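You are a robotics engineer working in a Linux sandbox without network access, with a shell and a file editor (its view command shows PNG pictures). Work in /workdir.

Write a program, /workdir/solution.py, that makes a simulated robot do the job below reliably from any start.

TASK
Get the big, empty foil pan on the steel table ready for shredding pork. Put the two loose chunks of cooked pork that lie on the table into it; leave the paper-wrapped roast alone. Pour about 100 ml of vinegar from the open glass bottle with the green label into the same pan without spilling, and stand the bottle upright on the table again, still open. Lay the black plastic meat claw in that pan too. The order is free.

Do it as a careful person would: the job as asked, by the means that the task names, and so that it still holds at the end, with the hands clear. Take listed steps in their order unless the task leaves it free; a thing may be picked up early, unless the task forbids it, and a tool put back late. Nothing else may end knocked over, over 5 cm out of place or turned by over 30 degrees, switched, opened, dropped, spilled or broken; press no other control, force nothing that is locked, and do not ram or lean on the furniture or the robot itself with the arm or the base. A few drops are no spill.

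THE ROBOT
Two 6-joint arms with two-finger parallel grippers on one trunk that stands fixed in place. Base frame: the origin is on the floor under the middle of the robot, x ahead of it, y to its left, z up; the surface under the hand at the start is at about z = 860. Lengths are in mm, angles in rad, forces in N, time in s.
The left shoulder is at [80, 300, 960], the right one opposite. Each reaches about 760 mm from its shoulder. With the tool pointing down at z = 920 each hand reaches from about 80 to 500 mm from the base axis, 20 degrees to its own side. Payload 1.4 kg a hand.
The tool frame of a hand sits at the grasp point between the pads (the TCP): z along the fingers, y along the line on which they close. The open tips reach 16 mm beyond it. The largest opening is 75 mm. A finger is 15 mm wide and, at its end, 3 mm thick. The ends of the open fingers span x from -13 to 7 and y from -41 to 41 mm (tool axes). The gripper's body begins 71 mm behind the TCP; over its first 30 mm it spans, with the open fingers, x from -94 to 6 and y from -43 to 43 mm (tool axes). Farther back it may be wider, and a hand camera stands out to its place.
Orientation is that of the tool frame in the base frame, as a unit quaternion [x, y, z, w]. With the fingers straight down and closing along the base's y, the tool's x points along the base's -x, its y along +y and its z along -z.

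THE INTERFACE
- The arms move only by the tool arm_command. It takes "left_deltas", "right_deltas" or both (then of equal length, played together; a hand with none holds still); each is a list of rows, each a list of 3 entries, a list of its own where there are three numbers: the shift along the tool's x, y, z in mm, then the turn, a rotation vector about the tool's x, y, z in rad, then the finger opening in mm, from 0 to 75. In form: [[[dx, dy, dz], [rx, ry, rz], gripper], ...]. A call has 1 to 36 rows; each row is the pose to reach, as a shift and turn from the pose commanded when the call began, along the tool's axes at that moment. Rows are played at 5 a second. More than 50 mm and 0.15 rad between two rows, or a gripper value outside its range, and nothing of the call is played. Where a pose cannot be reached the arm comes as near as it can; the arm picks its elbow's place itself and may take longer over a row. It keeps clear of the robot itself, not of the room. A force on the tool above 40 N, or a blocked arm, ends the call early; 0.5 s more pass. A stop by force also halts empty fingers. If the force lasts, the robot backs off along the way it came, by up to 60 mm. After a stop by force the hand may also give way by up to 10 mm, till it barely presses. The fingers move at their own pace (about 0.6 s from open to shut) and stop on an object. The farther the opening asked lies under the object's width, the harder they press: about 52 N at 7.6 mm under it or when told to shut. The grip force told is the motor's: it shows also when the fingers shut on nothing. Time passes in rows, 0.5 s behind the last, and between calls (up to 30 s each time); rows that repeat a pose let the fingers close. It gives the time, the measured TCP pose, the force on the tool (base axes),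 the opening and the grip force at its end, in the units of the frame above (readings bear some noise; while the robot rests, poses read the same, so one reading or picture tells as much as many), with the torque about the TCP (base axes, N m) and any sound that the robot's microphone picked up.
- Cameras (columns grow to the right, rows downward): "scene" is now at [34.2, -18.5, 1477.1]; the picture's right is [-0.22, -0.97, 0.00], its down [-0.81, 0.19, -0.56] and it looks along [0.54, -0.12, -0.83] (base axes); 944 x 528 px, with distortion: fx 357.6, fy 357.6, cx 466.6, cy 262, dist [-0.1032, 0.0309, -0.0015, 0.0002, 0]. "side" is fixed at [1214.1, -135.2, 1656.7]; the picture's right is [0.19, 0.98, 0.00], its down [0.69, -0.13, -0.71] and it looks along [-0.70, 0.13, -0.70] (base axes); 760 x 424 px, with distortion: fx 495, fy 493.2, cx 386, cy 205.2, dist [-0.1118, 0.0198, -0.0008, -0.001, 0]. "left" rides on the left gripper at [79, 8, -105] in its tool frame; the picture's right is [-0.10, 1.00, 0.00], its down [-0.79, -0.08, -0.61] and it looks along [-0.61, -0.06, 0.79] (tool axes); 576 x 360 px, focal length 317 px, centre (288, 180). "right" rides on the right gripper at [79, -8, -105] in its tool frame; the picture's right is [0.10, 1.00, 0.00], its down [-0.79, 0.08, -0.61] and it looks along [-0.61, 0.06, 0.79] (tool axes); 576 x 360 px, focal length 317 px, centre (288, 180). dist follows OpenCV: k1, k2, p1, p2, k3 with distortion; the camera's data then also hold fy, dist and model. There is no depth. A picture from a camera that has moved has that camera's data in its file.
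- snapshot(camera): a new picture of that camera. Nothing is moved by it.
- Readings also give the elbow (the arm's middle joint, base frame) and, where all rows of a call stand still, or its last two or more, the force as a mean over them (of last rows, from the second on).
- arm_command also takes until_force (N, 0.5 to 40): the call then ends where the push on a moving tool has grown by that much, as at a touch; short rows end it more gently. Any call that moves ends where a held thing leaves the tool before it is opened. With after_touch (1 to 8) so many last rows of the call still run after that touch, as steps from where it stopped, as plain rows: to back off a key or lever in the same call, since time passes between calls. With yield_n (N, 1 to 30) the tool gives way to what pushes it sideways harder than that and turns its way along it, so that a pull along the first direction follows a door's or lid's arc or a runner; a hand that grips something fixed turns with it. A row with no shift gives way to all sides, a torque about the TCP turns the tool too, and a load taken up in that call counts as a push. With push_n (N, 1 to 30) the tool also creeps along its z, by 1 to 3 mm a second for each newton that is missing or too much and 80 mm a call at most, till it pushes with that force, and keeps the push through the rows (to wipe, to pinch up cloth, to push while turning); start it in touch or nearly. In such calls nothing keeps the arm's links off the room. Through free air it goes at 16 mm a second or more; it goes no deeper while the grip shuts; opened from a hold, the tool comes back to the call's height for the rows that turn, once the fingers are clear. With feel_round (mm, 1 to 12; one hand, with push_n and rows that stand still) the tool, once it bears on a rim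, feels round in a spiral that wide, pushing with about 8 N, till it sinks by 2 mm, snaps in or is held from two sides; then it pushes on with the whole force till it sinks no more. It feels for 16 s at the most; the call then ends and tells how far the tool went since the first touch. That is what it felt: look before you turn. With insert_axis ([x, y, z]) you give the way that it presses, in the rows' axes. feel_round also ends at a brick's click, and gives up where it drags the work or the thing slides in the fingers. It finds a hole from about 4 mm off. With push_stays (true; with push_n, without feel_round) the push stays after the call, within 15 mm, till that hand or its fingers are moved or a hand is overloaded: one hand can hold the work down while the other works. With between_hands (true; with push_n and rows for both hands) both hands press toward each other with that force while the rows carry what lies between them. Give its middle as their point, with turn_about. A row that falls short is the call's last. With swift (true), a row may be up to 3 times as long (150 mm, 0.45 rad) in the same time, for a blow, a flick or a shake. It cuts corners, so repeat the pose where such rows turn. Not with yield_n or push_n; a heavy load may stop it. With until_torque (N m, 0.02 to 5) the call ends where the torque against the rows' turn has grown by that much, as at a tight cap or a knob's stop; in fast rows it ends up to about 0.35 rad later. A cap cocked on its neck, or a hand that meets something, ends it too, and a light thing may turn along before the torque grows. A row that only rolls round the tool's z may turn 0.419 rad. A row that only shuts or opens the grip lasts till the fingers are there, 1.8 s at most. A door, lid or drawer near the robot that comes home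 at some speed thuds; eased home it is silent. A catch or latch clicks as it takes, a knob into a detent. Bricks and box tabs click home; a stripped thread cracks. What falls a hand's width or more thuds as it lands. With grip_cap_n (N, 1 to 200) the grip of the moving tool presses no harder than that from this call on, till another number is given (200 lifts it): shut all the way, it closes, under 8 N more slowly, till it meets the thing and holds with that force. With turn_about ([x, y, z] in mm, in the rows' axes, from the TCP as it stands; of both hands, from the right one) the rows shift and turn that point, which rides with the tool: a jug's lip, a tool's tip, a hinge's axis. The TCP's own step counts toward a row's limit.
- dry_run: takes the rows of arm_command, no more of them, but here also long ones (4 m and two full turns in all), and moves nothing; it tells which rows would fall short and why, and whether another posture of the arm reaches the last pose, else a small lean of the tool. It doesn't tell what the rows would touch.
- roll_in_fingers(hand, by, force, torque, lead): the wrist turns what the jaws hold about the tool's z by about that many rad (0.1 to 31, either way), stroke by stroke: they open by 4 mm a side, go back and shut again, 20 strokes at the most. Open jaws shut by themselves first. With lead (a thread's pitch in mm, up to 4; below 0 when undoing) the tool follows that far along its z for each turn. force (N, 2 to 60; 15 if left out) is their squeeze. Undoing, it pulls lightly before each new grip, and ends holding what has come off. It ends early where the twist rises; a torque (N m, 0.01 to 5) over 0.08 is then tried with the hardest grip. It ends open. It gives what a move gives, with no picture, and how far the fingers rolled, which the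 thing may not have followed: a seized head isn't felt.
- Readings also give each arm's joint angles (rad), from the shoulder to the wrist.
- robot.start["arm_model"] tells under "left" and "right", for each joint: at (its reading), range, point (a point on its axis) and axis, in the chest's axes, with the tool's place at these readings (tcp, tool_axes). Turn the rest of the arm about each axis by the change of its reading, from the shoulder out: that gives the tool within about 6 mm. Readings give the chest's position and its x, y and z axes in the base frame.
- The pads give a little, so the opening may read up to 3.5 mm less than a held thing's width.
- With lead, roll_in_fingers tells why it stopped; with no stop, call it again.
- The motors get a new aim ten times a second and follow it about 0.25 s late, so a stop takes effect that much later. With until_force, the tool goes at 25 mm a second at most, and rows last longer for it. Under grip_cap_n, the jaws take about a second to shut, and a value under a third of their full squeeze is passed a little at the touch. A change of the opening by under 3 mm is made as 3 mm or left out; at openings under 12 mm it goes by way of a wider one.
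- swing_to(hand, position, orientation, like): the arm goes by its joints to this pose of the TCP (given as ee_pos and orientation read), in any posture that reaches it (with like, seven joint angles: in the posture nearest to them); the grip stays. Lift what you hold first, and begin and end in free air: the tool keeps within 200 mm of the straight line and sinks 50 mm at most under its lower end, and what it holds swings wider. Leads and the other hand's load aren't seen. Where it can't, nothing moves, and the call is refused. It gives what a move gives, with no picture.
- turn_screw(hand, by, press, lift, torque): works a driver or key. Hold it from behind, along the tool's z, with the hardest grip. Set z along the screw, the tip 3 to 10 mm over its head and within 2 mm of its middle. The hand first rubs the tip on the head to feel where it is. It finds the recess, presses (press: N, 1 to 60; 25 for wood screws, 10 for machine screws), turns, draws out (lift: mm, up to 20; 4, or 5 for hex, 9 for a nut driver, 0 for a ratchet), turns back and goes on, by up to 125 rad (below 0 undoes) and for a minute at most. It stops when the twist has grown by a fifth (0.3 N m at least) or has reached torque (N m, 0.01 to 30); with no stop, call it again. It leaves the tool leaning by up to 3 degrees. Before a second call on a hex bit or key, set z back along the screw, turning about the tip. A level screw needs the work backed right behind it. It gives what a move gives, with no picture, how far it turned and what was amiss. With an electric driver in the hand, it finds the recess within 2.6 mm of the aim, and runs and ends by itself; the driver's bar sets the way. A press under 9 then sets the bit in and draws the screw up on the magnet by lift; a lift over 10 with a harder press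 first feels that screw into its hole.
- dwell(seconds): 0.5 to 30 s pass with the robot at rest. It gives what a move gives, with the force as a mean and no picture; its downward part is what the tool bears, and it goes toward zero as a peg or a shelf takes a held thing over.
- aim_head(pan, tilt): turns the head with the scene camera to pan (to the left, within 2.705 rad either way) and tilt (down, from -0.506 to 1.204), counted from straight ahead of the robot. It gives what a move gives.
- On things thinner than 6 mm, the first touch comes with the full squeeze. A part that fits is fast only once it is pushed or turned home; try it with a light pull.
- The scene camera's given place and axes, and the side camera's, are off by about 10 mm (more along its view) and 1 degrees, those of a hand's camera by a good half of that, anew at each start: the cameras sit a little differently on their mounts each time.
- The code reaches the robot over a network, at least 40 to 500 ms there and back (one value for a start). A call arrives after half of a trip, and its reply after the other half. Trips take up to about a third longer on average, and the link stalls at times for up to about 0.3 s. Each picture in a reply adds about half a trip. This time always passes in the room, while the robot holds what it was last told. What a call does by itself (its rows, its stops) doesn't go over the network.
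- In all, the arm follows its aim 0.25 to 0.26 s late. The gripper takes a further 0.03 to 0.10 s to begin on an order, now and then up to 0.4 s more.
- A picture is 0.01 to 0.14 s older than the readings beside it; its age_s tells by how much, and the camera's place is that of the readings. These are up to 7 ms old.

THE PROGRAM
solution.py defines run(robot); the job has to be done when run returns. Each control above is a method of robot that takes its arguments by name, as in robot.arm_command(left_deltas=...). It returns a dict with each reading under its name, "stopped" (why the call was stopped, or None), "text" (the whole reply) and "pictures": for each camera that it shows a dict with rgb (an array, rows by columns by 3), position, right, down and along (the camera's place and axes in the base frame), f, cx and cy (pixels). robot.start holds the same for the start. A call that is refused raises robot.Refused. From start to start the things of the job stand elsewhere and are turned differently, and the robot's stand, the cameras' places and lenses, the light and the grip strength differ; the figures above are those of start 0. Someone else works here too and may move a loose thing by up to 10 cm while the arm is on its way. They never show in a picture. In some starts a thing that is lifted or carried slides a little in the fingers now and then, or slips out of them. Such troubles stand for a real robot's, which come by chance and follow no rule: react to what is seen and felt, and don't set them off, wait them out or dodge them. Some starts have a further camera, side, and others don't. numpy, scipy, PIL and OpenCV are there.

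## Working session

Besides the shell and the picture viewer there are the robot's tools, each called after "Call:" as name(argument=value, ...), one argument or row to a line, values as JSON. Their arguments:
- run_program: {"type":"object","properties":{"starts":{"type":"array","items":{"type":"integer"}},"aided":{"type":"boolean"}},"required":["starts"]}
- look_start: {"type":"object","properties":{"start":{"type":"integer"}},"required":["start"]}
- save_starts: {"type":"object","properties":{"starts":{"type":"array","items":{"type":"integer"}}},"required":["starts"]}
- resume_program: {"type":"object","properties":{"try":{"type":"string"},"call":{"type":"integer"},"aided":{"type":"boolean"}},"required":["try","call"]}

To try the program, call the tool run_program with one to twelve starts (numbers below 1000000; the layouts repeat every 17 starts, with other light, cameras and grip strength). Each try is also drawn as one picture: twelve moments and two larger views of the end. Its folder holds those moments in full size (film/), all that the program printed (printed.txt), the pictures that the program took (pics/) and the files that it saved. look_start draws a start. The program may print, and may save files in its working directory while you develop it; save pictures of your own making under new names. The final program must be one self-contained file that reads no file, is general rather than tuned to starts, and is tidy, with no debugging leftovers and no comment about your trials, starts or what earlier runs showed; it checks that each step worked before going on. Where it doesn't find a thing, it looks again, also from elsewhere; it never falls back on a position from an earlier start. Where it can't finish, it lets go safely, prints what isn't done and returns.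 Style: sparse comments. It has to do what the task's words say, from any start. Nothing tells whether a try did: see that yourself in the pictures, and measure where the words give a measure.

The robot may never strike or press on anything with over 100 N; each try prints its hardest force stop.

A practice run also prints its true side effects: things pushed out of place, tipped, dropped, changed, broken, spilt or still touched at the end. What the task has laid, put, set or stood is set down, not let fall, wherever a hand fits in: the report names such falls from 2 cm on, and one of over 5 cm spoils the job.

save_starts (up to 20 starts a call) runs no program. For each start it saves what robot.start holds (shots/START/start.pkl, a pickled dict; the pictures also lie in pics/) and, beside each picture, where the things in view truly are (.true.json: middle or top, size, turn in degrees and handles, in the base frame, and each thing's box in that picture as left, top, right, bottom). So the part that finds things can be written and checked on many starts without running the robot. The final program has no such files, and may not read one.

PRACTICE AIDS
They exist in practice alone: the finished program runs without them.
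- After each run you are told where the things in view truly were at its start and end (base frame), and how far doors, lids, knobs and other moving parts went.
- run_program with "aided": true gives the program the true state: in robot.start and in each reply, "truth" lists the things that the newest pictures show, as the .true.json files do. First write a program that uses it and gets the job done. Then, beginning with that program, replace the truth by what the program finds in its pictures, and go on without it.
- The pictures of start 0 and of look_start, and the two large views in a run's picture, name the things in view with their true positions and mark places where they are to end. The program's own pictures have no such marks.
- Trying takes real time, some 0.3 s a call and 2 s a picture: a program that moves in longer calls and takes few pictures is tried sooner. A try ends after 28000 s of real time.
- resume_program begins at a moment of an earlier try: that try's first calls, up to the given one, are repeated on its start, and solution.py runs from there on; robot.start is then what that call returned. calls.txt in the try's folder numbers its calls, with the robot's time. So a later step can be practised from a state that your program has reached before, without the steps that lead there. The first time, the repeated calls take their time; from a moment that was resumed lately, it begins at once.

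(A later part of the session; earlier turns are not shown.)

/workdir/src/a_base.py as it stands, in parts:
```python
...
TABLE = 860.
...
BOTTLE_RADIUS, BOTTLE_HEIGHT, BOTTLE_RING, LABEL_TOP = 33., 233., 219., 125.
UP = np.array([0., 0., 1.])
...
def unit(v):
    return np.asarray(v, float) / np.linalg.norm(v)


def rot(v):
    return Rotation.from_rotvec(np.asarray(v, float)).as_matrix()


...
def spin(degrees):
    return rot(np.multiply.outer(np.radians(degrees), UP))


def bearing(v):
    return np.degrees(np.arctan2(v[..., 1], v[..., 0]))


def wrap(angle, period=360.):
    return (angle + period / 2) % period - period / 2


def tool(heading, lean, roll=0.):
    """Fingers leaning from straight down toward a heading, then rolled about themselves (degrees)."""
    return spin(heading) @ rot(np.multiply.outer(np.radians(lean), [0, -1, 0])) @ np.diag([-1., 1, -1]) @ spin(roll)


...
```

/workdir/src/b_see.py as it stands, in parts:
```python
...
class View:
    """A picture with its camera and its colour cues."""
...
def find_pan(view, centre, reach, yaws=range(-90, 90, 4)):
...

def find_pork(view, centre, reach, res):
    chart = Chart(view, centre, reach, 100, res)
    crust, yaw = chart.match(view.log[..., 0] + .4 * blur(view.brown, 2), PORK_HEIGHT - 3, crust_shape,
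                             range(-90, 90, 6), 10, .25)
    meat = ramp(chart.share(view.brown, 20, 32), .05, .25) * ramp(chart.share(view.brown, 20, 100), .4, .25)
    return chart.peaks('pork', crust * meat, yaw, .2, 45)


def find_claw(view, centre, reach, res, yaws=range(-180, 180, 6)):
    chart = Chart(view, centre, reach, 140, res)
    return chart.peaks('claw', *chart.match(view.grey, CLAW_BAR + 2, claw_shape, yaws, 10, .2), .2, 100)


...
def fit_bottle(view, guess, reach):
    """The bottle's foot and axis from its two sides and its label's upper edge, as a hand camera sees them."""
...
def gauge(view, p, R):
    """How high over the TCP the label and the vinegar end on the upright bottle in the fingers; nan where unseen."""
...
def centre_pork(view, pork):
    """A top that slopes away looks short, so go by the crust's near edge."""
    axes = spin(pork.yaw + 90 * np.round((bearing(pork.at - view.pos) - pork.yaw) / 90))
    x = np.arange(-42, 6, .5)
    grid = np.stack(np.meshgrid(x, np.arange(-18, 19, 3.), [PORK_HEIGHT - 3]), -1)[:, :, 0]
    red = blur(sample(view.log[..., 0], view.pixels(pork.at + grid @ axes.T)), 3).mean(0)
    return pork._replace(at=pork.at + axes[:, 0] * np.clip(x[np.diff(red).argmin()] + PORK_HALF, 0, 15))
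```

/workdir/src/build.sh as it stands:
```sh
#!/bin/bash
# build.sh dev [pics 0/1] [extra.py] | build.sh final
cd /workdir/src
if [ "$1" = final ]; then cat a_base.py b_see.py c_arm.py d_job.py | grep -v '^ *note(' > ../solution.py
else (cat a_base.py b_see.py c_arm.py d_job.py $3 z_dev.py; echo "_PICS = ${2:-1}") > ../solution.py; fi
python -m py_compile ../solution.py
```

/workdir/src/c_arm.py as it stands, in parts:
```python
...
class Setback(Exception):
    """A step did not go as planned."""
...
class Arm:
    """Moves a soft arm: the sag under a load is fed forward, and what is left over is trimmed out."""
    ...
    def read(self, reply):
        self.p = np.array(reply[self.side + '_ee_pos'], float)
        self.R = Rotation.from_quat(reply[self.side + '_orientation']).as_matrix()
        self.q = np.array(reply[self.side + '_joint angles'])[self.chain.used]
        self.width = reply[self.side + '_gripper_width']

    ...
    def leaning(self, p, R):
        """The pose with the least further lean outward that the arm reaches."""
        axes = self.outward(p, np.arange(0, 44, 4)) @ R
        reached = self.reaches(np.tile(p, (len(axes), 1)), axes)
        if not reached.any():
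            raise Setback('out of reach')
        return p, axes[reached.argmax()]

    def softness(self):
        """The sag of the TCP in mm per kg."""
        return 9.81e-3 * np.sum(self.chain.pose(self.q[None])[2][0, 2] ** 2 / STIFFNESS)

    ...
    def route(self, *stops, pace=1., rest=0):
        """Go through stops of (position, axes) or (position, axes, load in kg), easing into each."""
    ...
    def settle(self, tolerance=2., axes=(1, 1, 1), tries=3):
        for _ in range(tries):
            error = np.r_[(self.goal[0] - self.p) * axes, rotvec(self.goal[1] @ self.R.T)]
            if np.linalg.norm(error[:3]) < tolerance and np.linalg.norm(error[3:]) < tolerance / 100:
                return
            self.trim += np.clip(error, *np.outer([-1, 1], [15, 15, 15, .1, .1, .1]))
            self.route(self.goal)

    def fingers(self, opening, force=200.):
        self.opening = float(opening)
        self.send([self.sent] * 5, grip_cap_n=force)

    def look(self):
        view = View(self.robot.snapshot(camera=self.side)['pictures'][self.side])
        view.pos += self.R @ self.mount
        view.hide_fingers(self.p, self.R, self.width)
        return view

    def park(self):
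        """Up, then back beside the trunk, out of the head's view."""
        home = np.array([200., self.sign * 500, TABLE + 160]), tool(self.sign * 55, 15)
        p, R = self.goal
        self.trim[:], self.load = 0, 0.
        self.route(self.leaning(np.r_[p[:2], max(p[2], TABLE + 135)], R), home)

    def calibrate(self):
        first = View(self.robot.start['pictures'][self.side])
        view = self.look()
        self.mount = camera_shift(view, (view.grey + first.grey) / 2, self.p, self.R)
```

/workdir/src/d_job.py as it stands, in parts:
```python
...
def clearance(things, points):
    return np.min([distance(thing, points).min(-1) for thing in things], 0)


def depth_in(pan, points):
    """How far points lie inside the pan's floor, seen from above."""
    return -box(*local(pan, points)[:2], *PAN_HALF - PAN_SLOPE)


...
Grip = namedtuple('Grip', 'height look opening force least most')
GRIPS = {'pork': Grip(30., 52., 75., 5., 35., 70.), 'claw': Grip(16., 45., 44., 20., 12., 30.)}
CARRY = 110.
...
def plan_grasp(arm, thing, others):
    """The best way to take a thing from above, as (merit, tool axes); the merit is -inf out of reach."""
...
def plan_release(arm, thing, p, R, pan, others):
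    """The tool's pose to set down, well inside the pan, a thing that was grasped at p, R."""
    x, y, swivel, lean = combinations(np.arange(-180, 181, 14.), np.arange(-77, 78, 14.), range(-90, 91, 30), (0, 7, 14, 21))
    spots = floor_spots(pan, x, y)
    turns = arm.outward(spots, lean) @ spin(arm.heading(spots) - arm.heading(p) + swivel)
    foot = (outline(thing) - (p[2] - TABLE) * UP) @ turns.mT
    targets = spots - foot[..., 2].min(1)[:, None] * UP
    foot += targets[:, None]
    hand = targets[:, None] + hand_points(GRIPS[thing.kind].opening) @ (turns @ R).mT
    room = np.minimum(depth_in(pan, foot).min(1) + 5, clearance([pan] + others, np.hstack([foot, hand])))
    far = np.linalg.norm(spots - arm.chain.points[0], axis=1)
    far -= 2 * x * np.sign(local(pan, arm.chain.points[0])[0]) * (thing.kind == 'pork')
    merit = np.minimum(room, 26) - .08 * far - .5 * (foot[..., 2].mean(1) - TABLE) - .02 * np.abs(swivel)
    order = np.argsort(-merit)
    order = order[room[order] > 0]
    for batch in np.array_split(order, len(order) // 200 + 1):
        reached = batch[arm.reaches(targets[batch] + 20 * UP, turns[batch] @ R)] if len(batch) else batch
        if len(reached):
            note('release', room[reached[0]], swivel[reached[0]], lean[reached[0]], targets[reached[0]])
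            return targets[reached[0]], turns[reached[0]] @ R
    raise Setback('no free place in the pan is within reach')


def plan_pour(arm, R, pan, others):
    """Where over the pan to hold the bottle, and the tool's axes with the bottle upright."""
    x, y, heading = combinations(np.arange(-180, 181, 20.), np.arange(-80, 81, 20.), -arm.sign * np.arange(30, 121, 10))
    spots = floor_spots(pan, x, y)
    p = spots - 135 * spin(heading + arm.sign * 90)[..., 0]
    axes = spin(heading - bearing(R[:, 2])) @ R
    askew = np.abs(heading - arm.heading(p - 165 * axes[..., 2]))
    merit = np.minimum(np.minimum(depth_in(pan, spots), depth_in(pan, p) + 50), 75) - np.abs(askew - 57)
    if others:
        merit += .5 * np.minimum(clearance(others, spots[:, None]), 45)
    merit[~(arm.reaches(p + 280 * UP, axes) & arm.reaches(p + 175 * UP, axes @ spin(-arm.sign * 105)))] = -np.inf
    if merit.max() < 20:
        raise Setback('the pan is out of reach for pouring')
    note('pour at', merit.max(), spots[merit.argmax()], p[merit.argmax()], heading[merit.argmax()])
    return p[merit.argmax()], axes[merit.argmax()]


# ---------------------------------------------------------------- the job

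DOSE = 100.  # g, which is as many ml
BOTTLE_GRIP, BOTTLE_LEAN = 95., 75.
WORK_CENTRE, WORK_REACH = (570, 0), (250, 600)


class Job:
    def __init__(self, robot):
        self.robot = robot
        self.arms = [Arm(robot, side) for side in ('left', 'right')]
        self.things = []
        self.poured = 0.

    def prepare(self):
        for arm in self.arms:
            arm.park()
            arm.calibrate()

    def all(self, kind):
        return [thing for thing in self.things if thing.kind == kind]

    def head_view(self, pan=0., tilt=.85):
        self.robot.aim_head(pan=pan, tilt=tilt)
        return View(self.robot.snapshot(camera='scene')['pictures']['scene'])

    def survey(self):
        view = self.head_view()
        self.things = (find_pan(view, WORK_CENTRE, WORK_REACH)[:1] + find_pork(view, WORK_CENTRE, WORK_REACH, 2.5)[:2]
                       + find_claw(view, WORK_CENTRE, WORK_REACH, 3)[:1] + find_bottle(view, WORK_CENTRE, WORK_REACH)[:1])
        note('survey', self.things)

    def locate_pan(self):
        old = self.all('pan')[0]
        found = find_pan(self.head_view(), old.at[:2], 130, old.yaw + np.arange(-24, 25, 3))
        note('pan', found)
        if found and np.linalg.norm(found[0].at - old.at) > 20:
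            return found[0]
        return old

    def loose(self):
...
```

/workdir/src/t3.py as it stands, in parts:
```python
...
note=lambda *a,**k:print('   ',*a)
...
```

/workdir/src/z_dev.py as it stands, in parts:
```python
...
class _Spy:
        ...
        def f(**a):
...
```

```bash
cd /workdir/src; python - <<'EOF'
s=open('d_job.py').read()
head=s[:s.index('# ---------------------------------------------------------------- the job')]
head=head.replace("""    room = np.minimum(depth_in(pan, foot).min(1) + 5, clearance([pan] + others, np.hstack([foot, hand])))
""","""    both = np.hstack([foot, hand])
    room = np.minimum(depth_in(pan, foot).min(1) + 5, clearance([pan], both))
    if others:
        room = np.minimum(room, 2 * clearance(others, both))
""").replace("merit = np.minimum(room, 26) -","merit = np.minimum(room, 40) -")
head=head.replace("""def plan_pour(""","""def excess(sip):
    \"\"\"The ml that must stand over the bottle's lip for a sip of so many ml to run out.\"\"\"
    return sip / 2 + np.sqrt(sip ** 2 / 4 + 44 * sip)


def plan_pour(""")
job='''# ---------------------------------------------------------------- the job

WANTED = {'pan': 1, 'pork': 2, 'claw': 1, 'bottle': 1}
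WORK_AREA = (570, 0), (250, 600)
DOSE, ML_PER_MM, ML_PER_DEGREE = 100., 3., 28.
BOTTLE_GRIP, BOTTLE_LEAN, BOTTLE_MASS = 95., 75., .63


class Job:
    def __init__(self, robot):
        self.robot = robot
        self.arms = [Arm(robot, side) for side in ('left', 'right')]
        self.things, self.laid = [], []
        self.poured = 0.

    def all(self, kind):
        return [thing for thing in self.things if thing.kind == kind]

    def one(self, kind):
        if not self.all(kind):
            raise Setback(f'the {kind} is nowhere to be seen')
        return self.all(kind)[0]

    def arm_for(self, thing):
        return min(self.arms, key=lambda arm: np.linalg.norm(thing.at - arm.chain.points[0]))

    def in_pan(self, thing):
        return depth_in(self.one('pan'), thing.at) > -25

    def head_view(self, pan=0., tilt=.85):
        self.robot.aim_head(pan=pan, tilt=tilt)
        return View(self.robot.snapshot(camera='scene')['pictures']['scene'])

    def views(self):
        for pan, tilt in ((0, .85), (-.4, .95), (.4, .95)):
            yield self.head_view(pan, tilt)
        for arm in self.arms[::-1]:
            arm.route(arm.leaning(np.array([290., arm.sign * 270, TABLE + 290]), tool(-arm.sign * 15, 0)))
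            view = arm.look()
            arm.park()
            yield view

    def credible(self, found):
        """The sure finds, best first. Less proof is needed where the hand has left such a thing."""
        def proof(thing):
            return thing.score + .12 * any(
                laid.kind == thing.kind and np.linalg.norm(laid.at - thing.at) < 65 for laid in self.laid)
        return sorted((thing for thing in found if proof(thing) > .3), key=proof, reverse=True)

    def survey(self):
        """Find everything, from further viewpoints while something is missing."""
        finders = {'pan': find_pan, 'pork': find_pork, 'claw': find_claw, 'bottle': find_bottle}
        found = {kind: [] for kind in WANTED}
        for view in self.views():
            for kind, count in WANTED.items():
                if len(found[kind]) < count:
                    found[kind] = max(found[kind], self.credible(finders[kind](view, *WORK_AREA))[:count], key=len)
            self.things = sum(found.values(), [])
            note('survey', self.things)
            if len(self.things) == sum(WANTED.values()):
                break

    def locate_pan(self):
        old = self.one('pan')
        found = find_pan(self.head_view(), old.at[:2], 130, old.yaw + np.arange(-24, 25, 3))
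        note('pan', found)
        return found[0] if found and np.linalg.norm(found[0].at - old.at) > 20 else old

    def spot(self, arm, thing, reach):
        """Find a thing again in the hand's picture."""
        view = arm.look()
        if thing.kind == 'pork':
            found = [centre_pork(view, pork) for pork in find_pork(view, thing.at[:2], reach + 25, 1.25)]
        else:
            found = find_claw(view, thing.at[:2], reach + 15, 1.25, thing.yaw + np.arange(-16, 17, 2))
        note('spot', thing, found, arm=arm)
        seen = min(found, key=lambda f: np.linalg.norm(f.at - thing.at), default=None)
        if not seen or np.linalg.norm(seen.at - thing.at) > reach:
            raise Setback(f'the {thing.kind} is not where it was')
        return seen._replace(yaw=thing.yaw + wrap(seen.yaw - thing.yaw, 90 if thing.kind == 'pork' else 360))

    def pick(self, arm, thing, R):
        grip = GRIPS[thing.kind]
        arm.opening = grip.opening
        sight = unit(UP * 1.5 - R[:, 2] + .5 * R[:, 0])
        for height, reach in ((CARRY, 55), (grip.look, 22), (grip.look, 9)):
            back = sight / sight[2] if height == CARRY else R[:, 2] / R[2, 2]
            arm.route(arm.leaning(thing.at + grip.height * UP + height * back, R))
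            arm.settle(4 if height == CARRY else 2)
            seen = self.spot(arm, thing, reach)
            R, thing = spin(np.clip(seen.yaw - thing.yaw, -12, 12)) @ R, seen
        p = thing.at + grip.height * UP
        arm.route((p + 18 * R[:, 2] / R[2, 2], R), pace=.6)
        arm.settle(2)
        arm.route((p, R), pace=.4)
        arm.settle(2.5, tries=1)
        note('down', arm=arm)
        arm.fingers(0, grip.force)
        note('shut', arm=arm, look=True)
        arm.check(grip)
        return thing

    def set_down(self, arm, p, R, grip):
        arm.route(arm.leaning(p + CARRY * UP, R), pace=.7)
        arm.check(grip)
        arm.route((p + 25 * UP, R), pace=.6)
        arm.settle(3, axes=(1, 1, .5), tries=2)
        arm.route((p - 2 * UP, R, .05), pace=.3)
        note('placed', arm=arm, look=True)
        arm.check(grip)
        arm.fingers(min(75, arm.width + 18), grip.force)
        note('open', arm=arm, look=True)
        arm.route((*arm.leaning(p + 50 * R[:, 2] / R[2, 2], R), 0), pace=.5)

    def put_in_pan(self, arm, thing, R):
        grip = GRIPS[thing.kind]
        others = [other for other in self.things + self.laid if other is not thing and other.kind != 'pan']
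        thing = self.pick(arm, thing, R)
        p, R = arm.p, arm.goal[1]
        try:
            arm.route((*arm.leaning(p + CARRY * UP, R), .15), pace=.6)
            note('lifted', arm=arm, look=True)
            arm.check(grip)
            target, axes = plan_release(arm, thing, p, R, self.locate_pan(), others)
            self.set_down(arm, target, axes, grip)
        except Setback:
            if arm.holds(grip):
                arm.rise()
                self.set_down(arm, p, R, grip)
            raise
        self.laid.append(thing._replace(at=np.r_[target[:2], TABLE], yaw=thing.yaw + bearing((axes @ R.T)[:, 0])))

    def fill_pan(self):
        for _ in range(10):
            plans = []
            for thing in self.all('pork') + self.all('claw'):
                if not self.in_pan(thing):
                    arm = self.arm_for(thing)
                    merit, R = plan_grasp(arm, thing, [other for other in self.things if other is not thing])
                    plans.append((merit + 20 * (thing.kind == 'pork'), arm, thing, R))
            note('plans', [(round(plan[0], 1), plan[2].kind) for plan in plans])
            merit, arm, thing, R = max(plans, key=lambda plan: plan[0], default=(-np.inf, None, None, None))
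            if np.isinf(merit):
                return
            try:
                self.put_in_pan(arm, thing, R)
            except Setback as why:
                print('Setback:', why)
                arm.fingers(GRIPS[thing.kind].opening)
            arm.rise()
            arm.park()
            self.survey()

    def take_bottle(self, arm, bottle):
        """Grasp the bottle from the outer side, which keeps its lever on the soft wrist short."""
        heading = arm.heading(bottle.at) - arm.sign * 50
        ahead = spin(heading)[:, 0]
        foot, twist = bottle.at, np.eye(3)
        arm.opening = 75.
        arm.route((foot + 180 * UP - 190 * ahead, tool(heading, 45)))
        for back, rise, lean, reach in ((160, 50, 60, 40), (110, 15, 70, 20), (62, 0, BOTTLE_LEAN, 0), (62, 0, BOTTLE_LEAN, 0)):
            arm.route((foot + twist @ ((BOTTLE.height + rise) * UP - back * ahead), twist @ tool(heading, lean)))
            arm.settle(3 if rise else 1.5)
            seen, axis, fit = fit_bottle(arm.look(), foot, reach)
            note('bottle', seen, axis, fit, arm=arm)
            if fit < .5 or np.linalg.norm((seen - foot)[:2]) > reach + 25:
                raise Setback('the bottle is not where it was')
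            foot, twist = seen, rot(ahead * (np.cross(UP, axis) @ ahead))
        p, R = foot + twist @ (BOTTLE.height * UP + 4 * ahead), twist @ tool(heading, BOTTLE_LEAN)
        arm.route((p - 30 * ahead, R), pace=.5)
        arm.settle(1.5, tries=2)
        arm.route((p, R), pace=.4)
        arm.settle(1.5, tries=1)
        arm.fingers(0, BOTTLE.force)
        note('bottle shut', arm=arm, look=True)
        arm.check(BOTTLE)

    def leave_bottle(self, arm):
        arm.fingers(75)
        note('let go', arm=arm, look=True)
        p, R = arm.goal
        back = unit(R[:, 2] * [1, 1, 0])
        arm.route((p - 70 * back, R), pace=.4)
        arm.route((p - 150 * back + 70 * UP, tool(bearing(back), 50)))
        arm.park()

    def level(self, arm):
        """The ml in the upright bottle, from the vinegar's height against the label, or nan."""
        label, surface = gauge(arm.look(), arm.p, arm.R)
        if np.isfinite(label):
            self.label = label
        return ML_PER_MM * (surface - self.label + LABEL_TOP)

    def weight(self, arm):
        """The grams in the hand, from its sag. Coming to rest from above and from below cancels the friction."""
        (p, R), load, heights = arm.goal, arm.load, []
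        for extra in (.5, -.5) * 4:
            arm.route((p, R, load + extra), (p, R, load), pace=.7, rest=2)
            heights.append(arm.p[2])
        return 1000 * (load + (p[2] - np.mean(heights)) / arm.softness())

    def pour(self, arm, p, R):
        """Pour in sips, a little steeper each time, and measure with the bottle upright in between."""
        upright = p + 220 * UP, R
        arm.route(upright, pace=.5, rest=3)
        measure, full = self.level, self.level(arm)
        roll = 84 - (full - 300) / ML_PER_DEGREE
        if np.isnan(full):
            measure, full, roll = self.weight, self.weight(arm), 80.
        note('full', full, arm=arm)
        for _ in range(20):
            try:
                arm.route((p + 180 * UP, R @ spin(-arm.sign * (roll - 8))))
                arm.route((p + 175 * UP, R @ spin(-arm.sign * roll)), pace=.3, rest=12)
                note('tilted', roll, arm=arm, look=True)
            except Setback as why:
                print('Setback:', why)
            arm.route(upright, rest=3)
            arm.check(BOTTLE)
            sip = full - measure(arm) - self.poured
            if np.isnan(sip):
                raise Setback('the level of the vinegar is out of sight')
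            self.poured += sip
            arm.load -= sip / 1000
            note('sip', roll, sip, self.poured, arm=arm)
            if self.poured > DOSE - 6:
                return
            sip = max(sip, 0)
            roll += min(3, (excess(.8 * (DOSE - self.poured)) - excess(sip) + sip) / ML_PER_DEGREE)

    def stand_bottle(self, arm, p, R):
        arm.route((p + 135 * UP, R), pace=.5)
        arm.route((p + 25 * UP, R), pace=.5)
        arm.settle(3)
        note('above stand', arm=arm, look=True)
        arm.route((p, R), pace=.2)
        arm.route((p, R, 0), pace=.4)
        arm.settle(2, axes=(1, 1, 0))
        note('stood', arm=arm, look=True)

    def add_vinegar(self):
        for _ in range(4):
            arm = self.arm_for(self.one('bottle'))
            try:
                self.take_bottle(arm, self.one('bottle'))
                break
            except Setback as why:
                print('Setback:', why)
                self.leave_bottle(arm)
                self.survey()
        else:
            return
        p, R = arm.p, arm.R
        self.label = LABEL_TOP - BOTTLE.height
        self.level(arm)
        label = self.label
        arm.trim[:] = 0
        try:
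            arm.route((p, R, BOTTLE_MASS), (p + 135 * UP, R), pace=.5)
            arm.check(BOTTLE)
            self.pour(arm, *plan_pour(arm, R, self.locate_pan(), self.all('pork') + self.all('claw')))
        except Setback as why:
            print('Setback:', why)
        self.stand_bottle(arm, p + (label - self.label) * UP, R)
        self.leave_bottle(arm)
        self.survey()

    def undone(self):
        laid = [thing.kind for thing in self.things if self.all('pan') and self.in_pan(thing)]
        steps = {'both chunks of pork in the pan': laid.count('pork') == 2, 'the claw in the pan': 'claw' in laid,
                 f'100 ml of vinegar in the pan ({self.poured:.0f} ml poured)': abs(self.poured - DOSE) < 20,
                 'the bottle upright on the table': self.all('bottle')}
        return [step for step, done in steps.items() if not done]


def run(robot):
    job = Job(robot)
    for arm in job.arms:
        arm.park()
        arm.calibrate()
    job.survey()
    job.fill_pan()
    job.add_vinegar()
    print('Not done: ' + '; '.join(job.undone()) if job.undone() else f'Done, with {job.poured:.0f} ml of vinegar.')
'''
job=job.replace("BOTTLE_GRIP, BOTTLE_LEAN, BOTTLE_MASS = 95., 75., .63","BOTTLE = Grip(95., 62., 75., 200., 55., 71.)\nBOTTLE_LEAN, BOTTLE_MASS = 75., .63")
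open('d_job.py','w').write(head+job)
s=open('b_see.py').read()
s=s.replace("def find_pork(view, centre, reach, res):","def find_pork(view, centre, reach, res=2.5):").replace("def find_claw(view, centre, reach, res, yaws","def find_claw(view, centre, reach, res=3., yaws")
open('b_see.py','w').write(s)
s=open('c_arm.py').read()
s=s.replace('''    def look(self):''','''    def holds(self, grip):
        return self.opening == 0 and grip.least < self.width < grip.most

    def check(self, grip):
        if not self.holds(grip):
            raise Setback('the fingers hold nothing')

    def look(self):''')
s=s.replace('''    def park(self):
        """Up, then back beside the trunk, out of the head's view."""
        home = np.array([200., self.sign * 500, TABLE + 160]), tool(self.sign * 55, 15)
        p, R = self.goal
        self.trim[:], self.load = 0, 0.
        self.route(self.leaning(np.r_[p[:2], max(p[2], TABLE + 135)], R), home)
''','''    def rise(self):
        p, R = self.goal
        self.route(self.leaning(np.r_[p[:2], max(p[2], TABLE + 135)], R))

    def park(self):
        """Go beside the trunk, out of the head's view."""
        self.trim[:], self.load = 0, 0.
        self.route((np.array([200., self.sign * 500, TABLE + 160]), tool(self.sign * 55, 15)))
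''')
open('c_arm.py','w').write(s)
s=open('d_job.py').read()
s=s.replace("""        arm.park()
        arm.calibrate()""","""        arm.rise()
        arm.park()
        arm.calibrate()""")
open('d_job.py','w').write(s)
EOF
cat t3.py; python t3.py; ./build.sh dev 1
```

```text
exec(open('../solution.py').read())
import pickle,time
S=pickle.load(open('../shots/0/start.pkl','rb'))
note=lambda *a,**k:print('   ',*a)
class Rb: start=S
J=Job(Rb); L,Ra=J.arms
for dy in (0,100,-100):
  T=lambda k,x,y,a,d=dy:Thing(k,np.array([x,y+d,860.]),a,1)
  J.things=[T('pan',630,-10,0),T('pork',436,-260,0),T('pork',432,-380,0),T('claw',585,-273,8),T('bottle',550,280,0)]
  for i in (1,2,3):
    th=J.things[i]; o=[t for t in J.things[1:] if t is not th]; t=time.time()
    m,R=plan_grasp(Ra,th,[J.things[0]]+o); p=th.at+GRIPS[th.kind].height*UP
    tg,R2=plan_release(Ra,th,p,R,J.things[0],o); print(th.kind,round(m,1),np.degrees(np.arccos(-R[2,2])).round(),R[:,0],tg-[0,dy,0],round(time.time()-t,2))
    J.things[i]=T(th.kind,*tg[:2],th.yaw+bearing((R2@R.T)[:,0]),0)
  t=time.time();p,R=plan_pour(L,tool(-50,75),J.things[0],J.things[1:4]);print(p-[0,dy,0],bearing(R[:,2]),(R@spin(-90))@(R.T@UP),time.time()-t)
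    release 25.487696146014684 60 0 [478. -45. 890.]
pork 12.3 12.0 [-0.98  0.   -0.21] [478. -45. 890.] 0.19
    release 23.448666956711946 30 14 [478.    39.   899.72]
pork 12.2 12.0 [-0.98 -0.   -0.2 ] [478.    39.   899.72] 0.15
    release 24.601995009321875 -30 7 [590.   -31.   880.39]
claw 10.7 12.0 [-0.14  0.99 -0.02] [590.   -31.   880.39] 0.13
    pour at 78.26341846546794 [570.  30. 860.] [437.05   6.56 860.  ] -80
[437.05   6.56 860.  ] -80.0 [0.91 0.41 0.07] 0.3184776306152344
    release 23.492661384035728 -30 7 [478.    41.   894.92]
pork 12.0 12.0 [-0.98  0.01 -0.19] [478.   -59.   894.92] 0.17
    release 17.825484846030136 60 21 [464.   125.   903.27]
pork 12.3 12.0 [-0.98  0.   -0.21] [464.    25.   903.27] 0.16
    release 12.734560296382611 30 21 [562.    55.   888.36]
claw 10.5 12.0 [-0.14  0.99  0.02] [562.   -45.   888.36] 0.24
    pour at 97.29522763782191 [710.  90. 860.] [583.14  43.83 860.  ] -70
[583.14 -56.17 860.  ] -70.0 [0.82 0.57 0.07] 0.31336236000061035
    release 25.7818663047168 -30 0 [ 478. -145.  890.]
pork 12.2 12.0 [-0.98 -0.   -0.21] [478. -45. 890.] 0.16
    release 22.621177763140544 30 0 [478. -61. 890.]
pork 11.9 12.0 [-0.98 -0.01 -0.19] [478.  39. 890.] 0.16
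    release 26.15928351987523 -30 0 [ 590. -131.  876.]
claw 10.9 12.0 [-0.13  0.99 -0.06] [590. -31. 876.] 0.13
    pour at 77.0568079008624 [ 570. -110.  860.] [ 435. -110.  860.] -90
[435. -10. 860.] -90.0 [0.97 0.25 0.07] 0.31522226333618164
```

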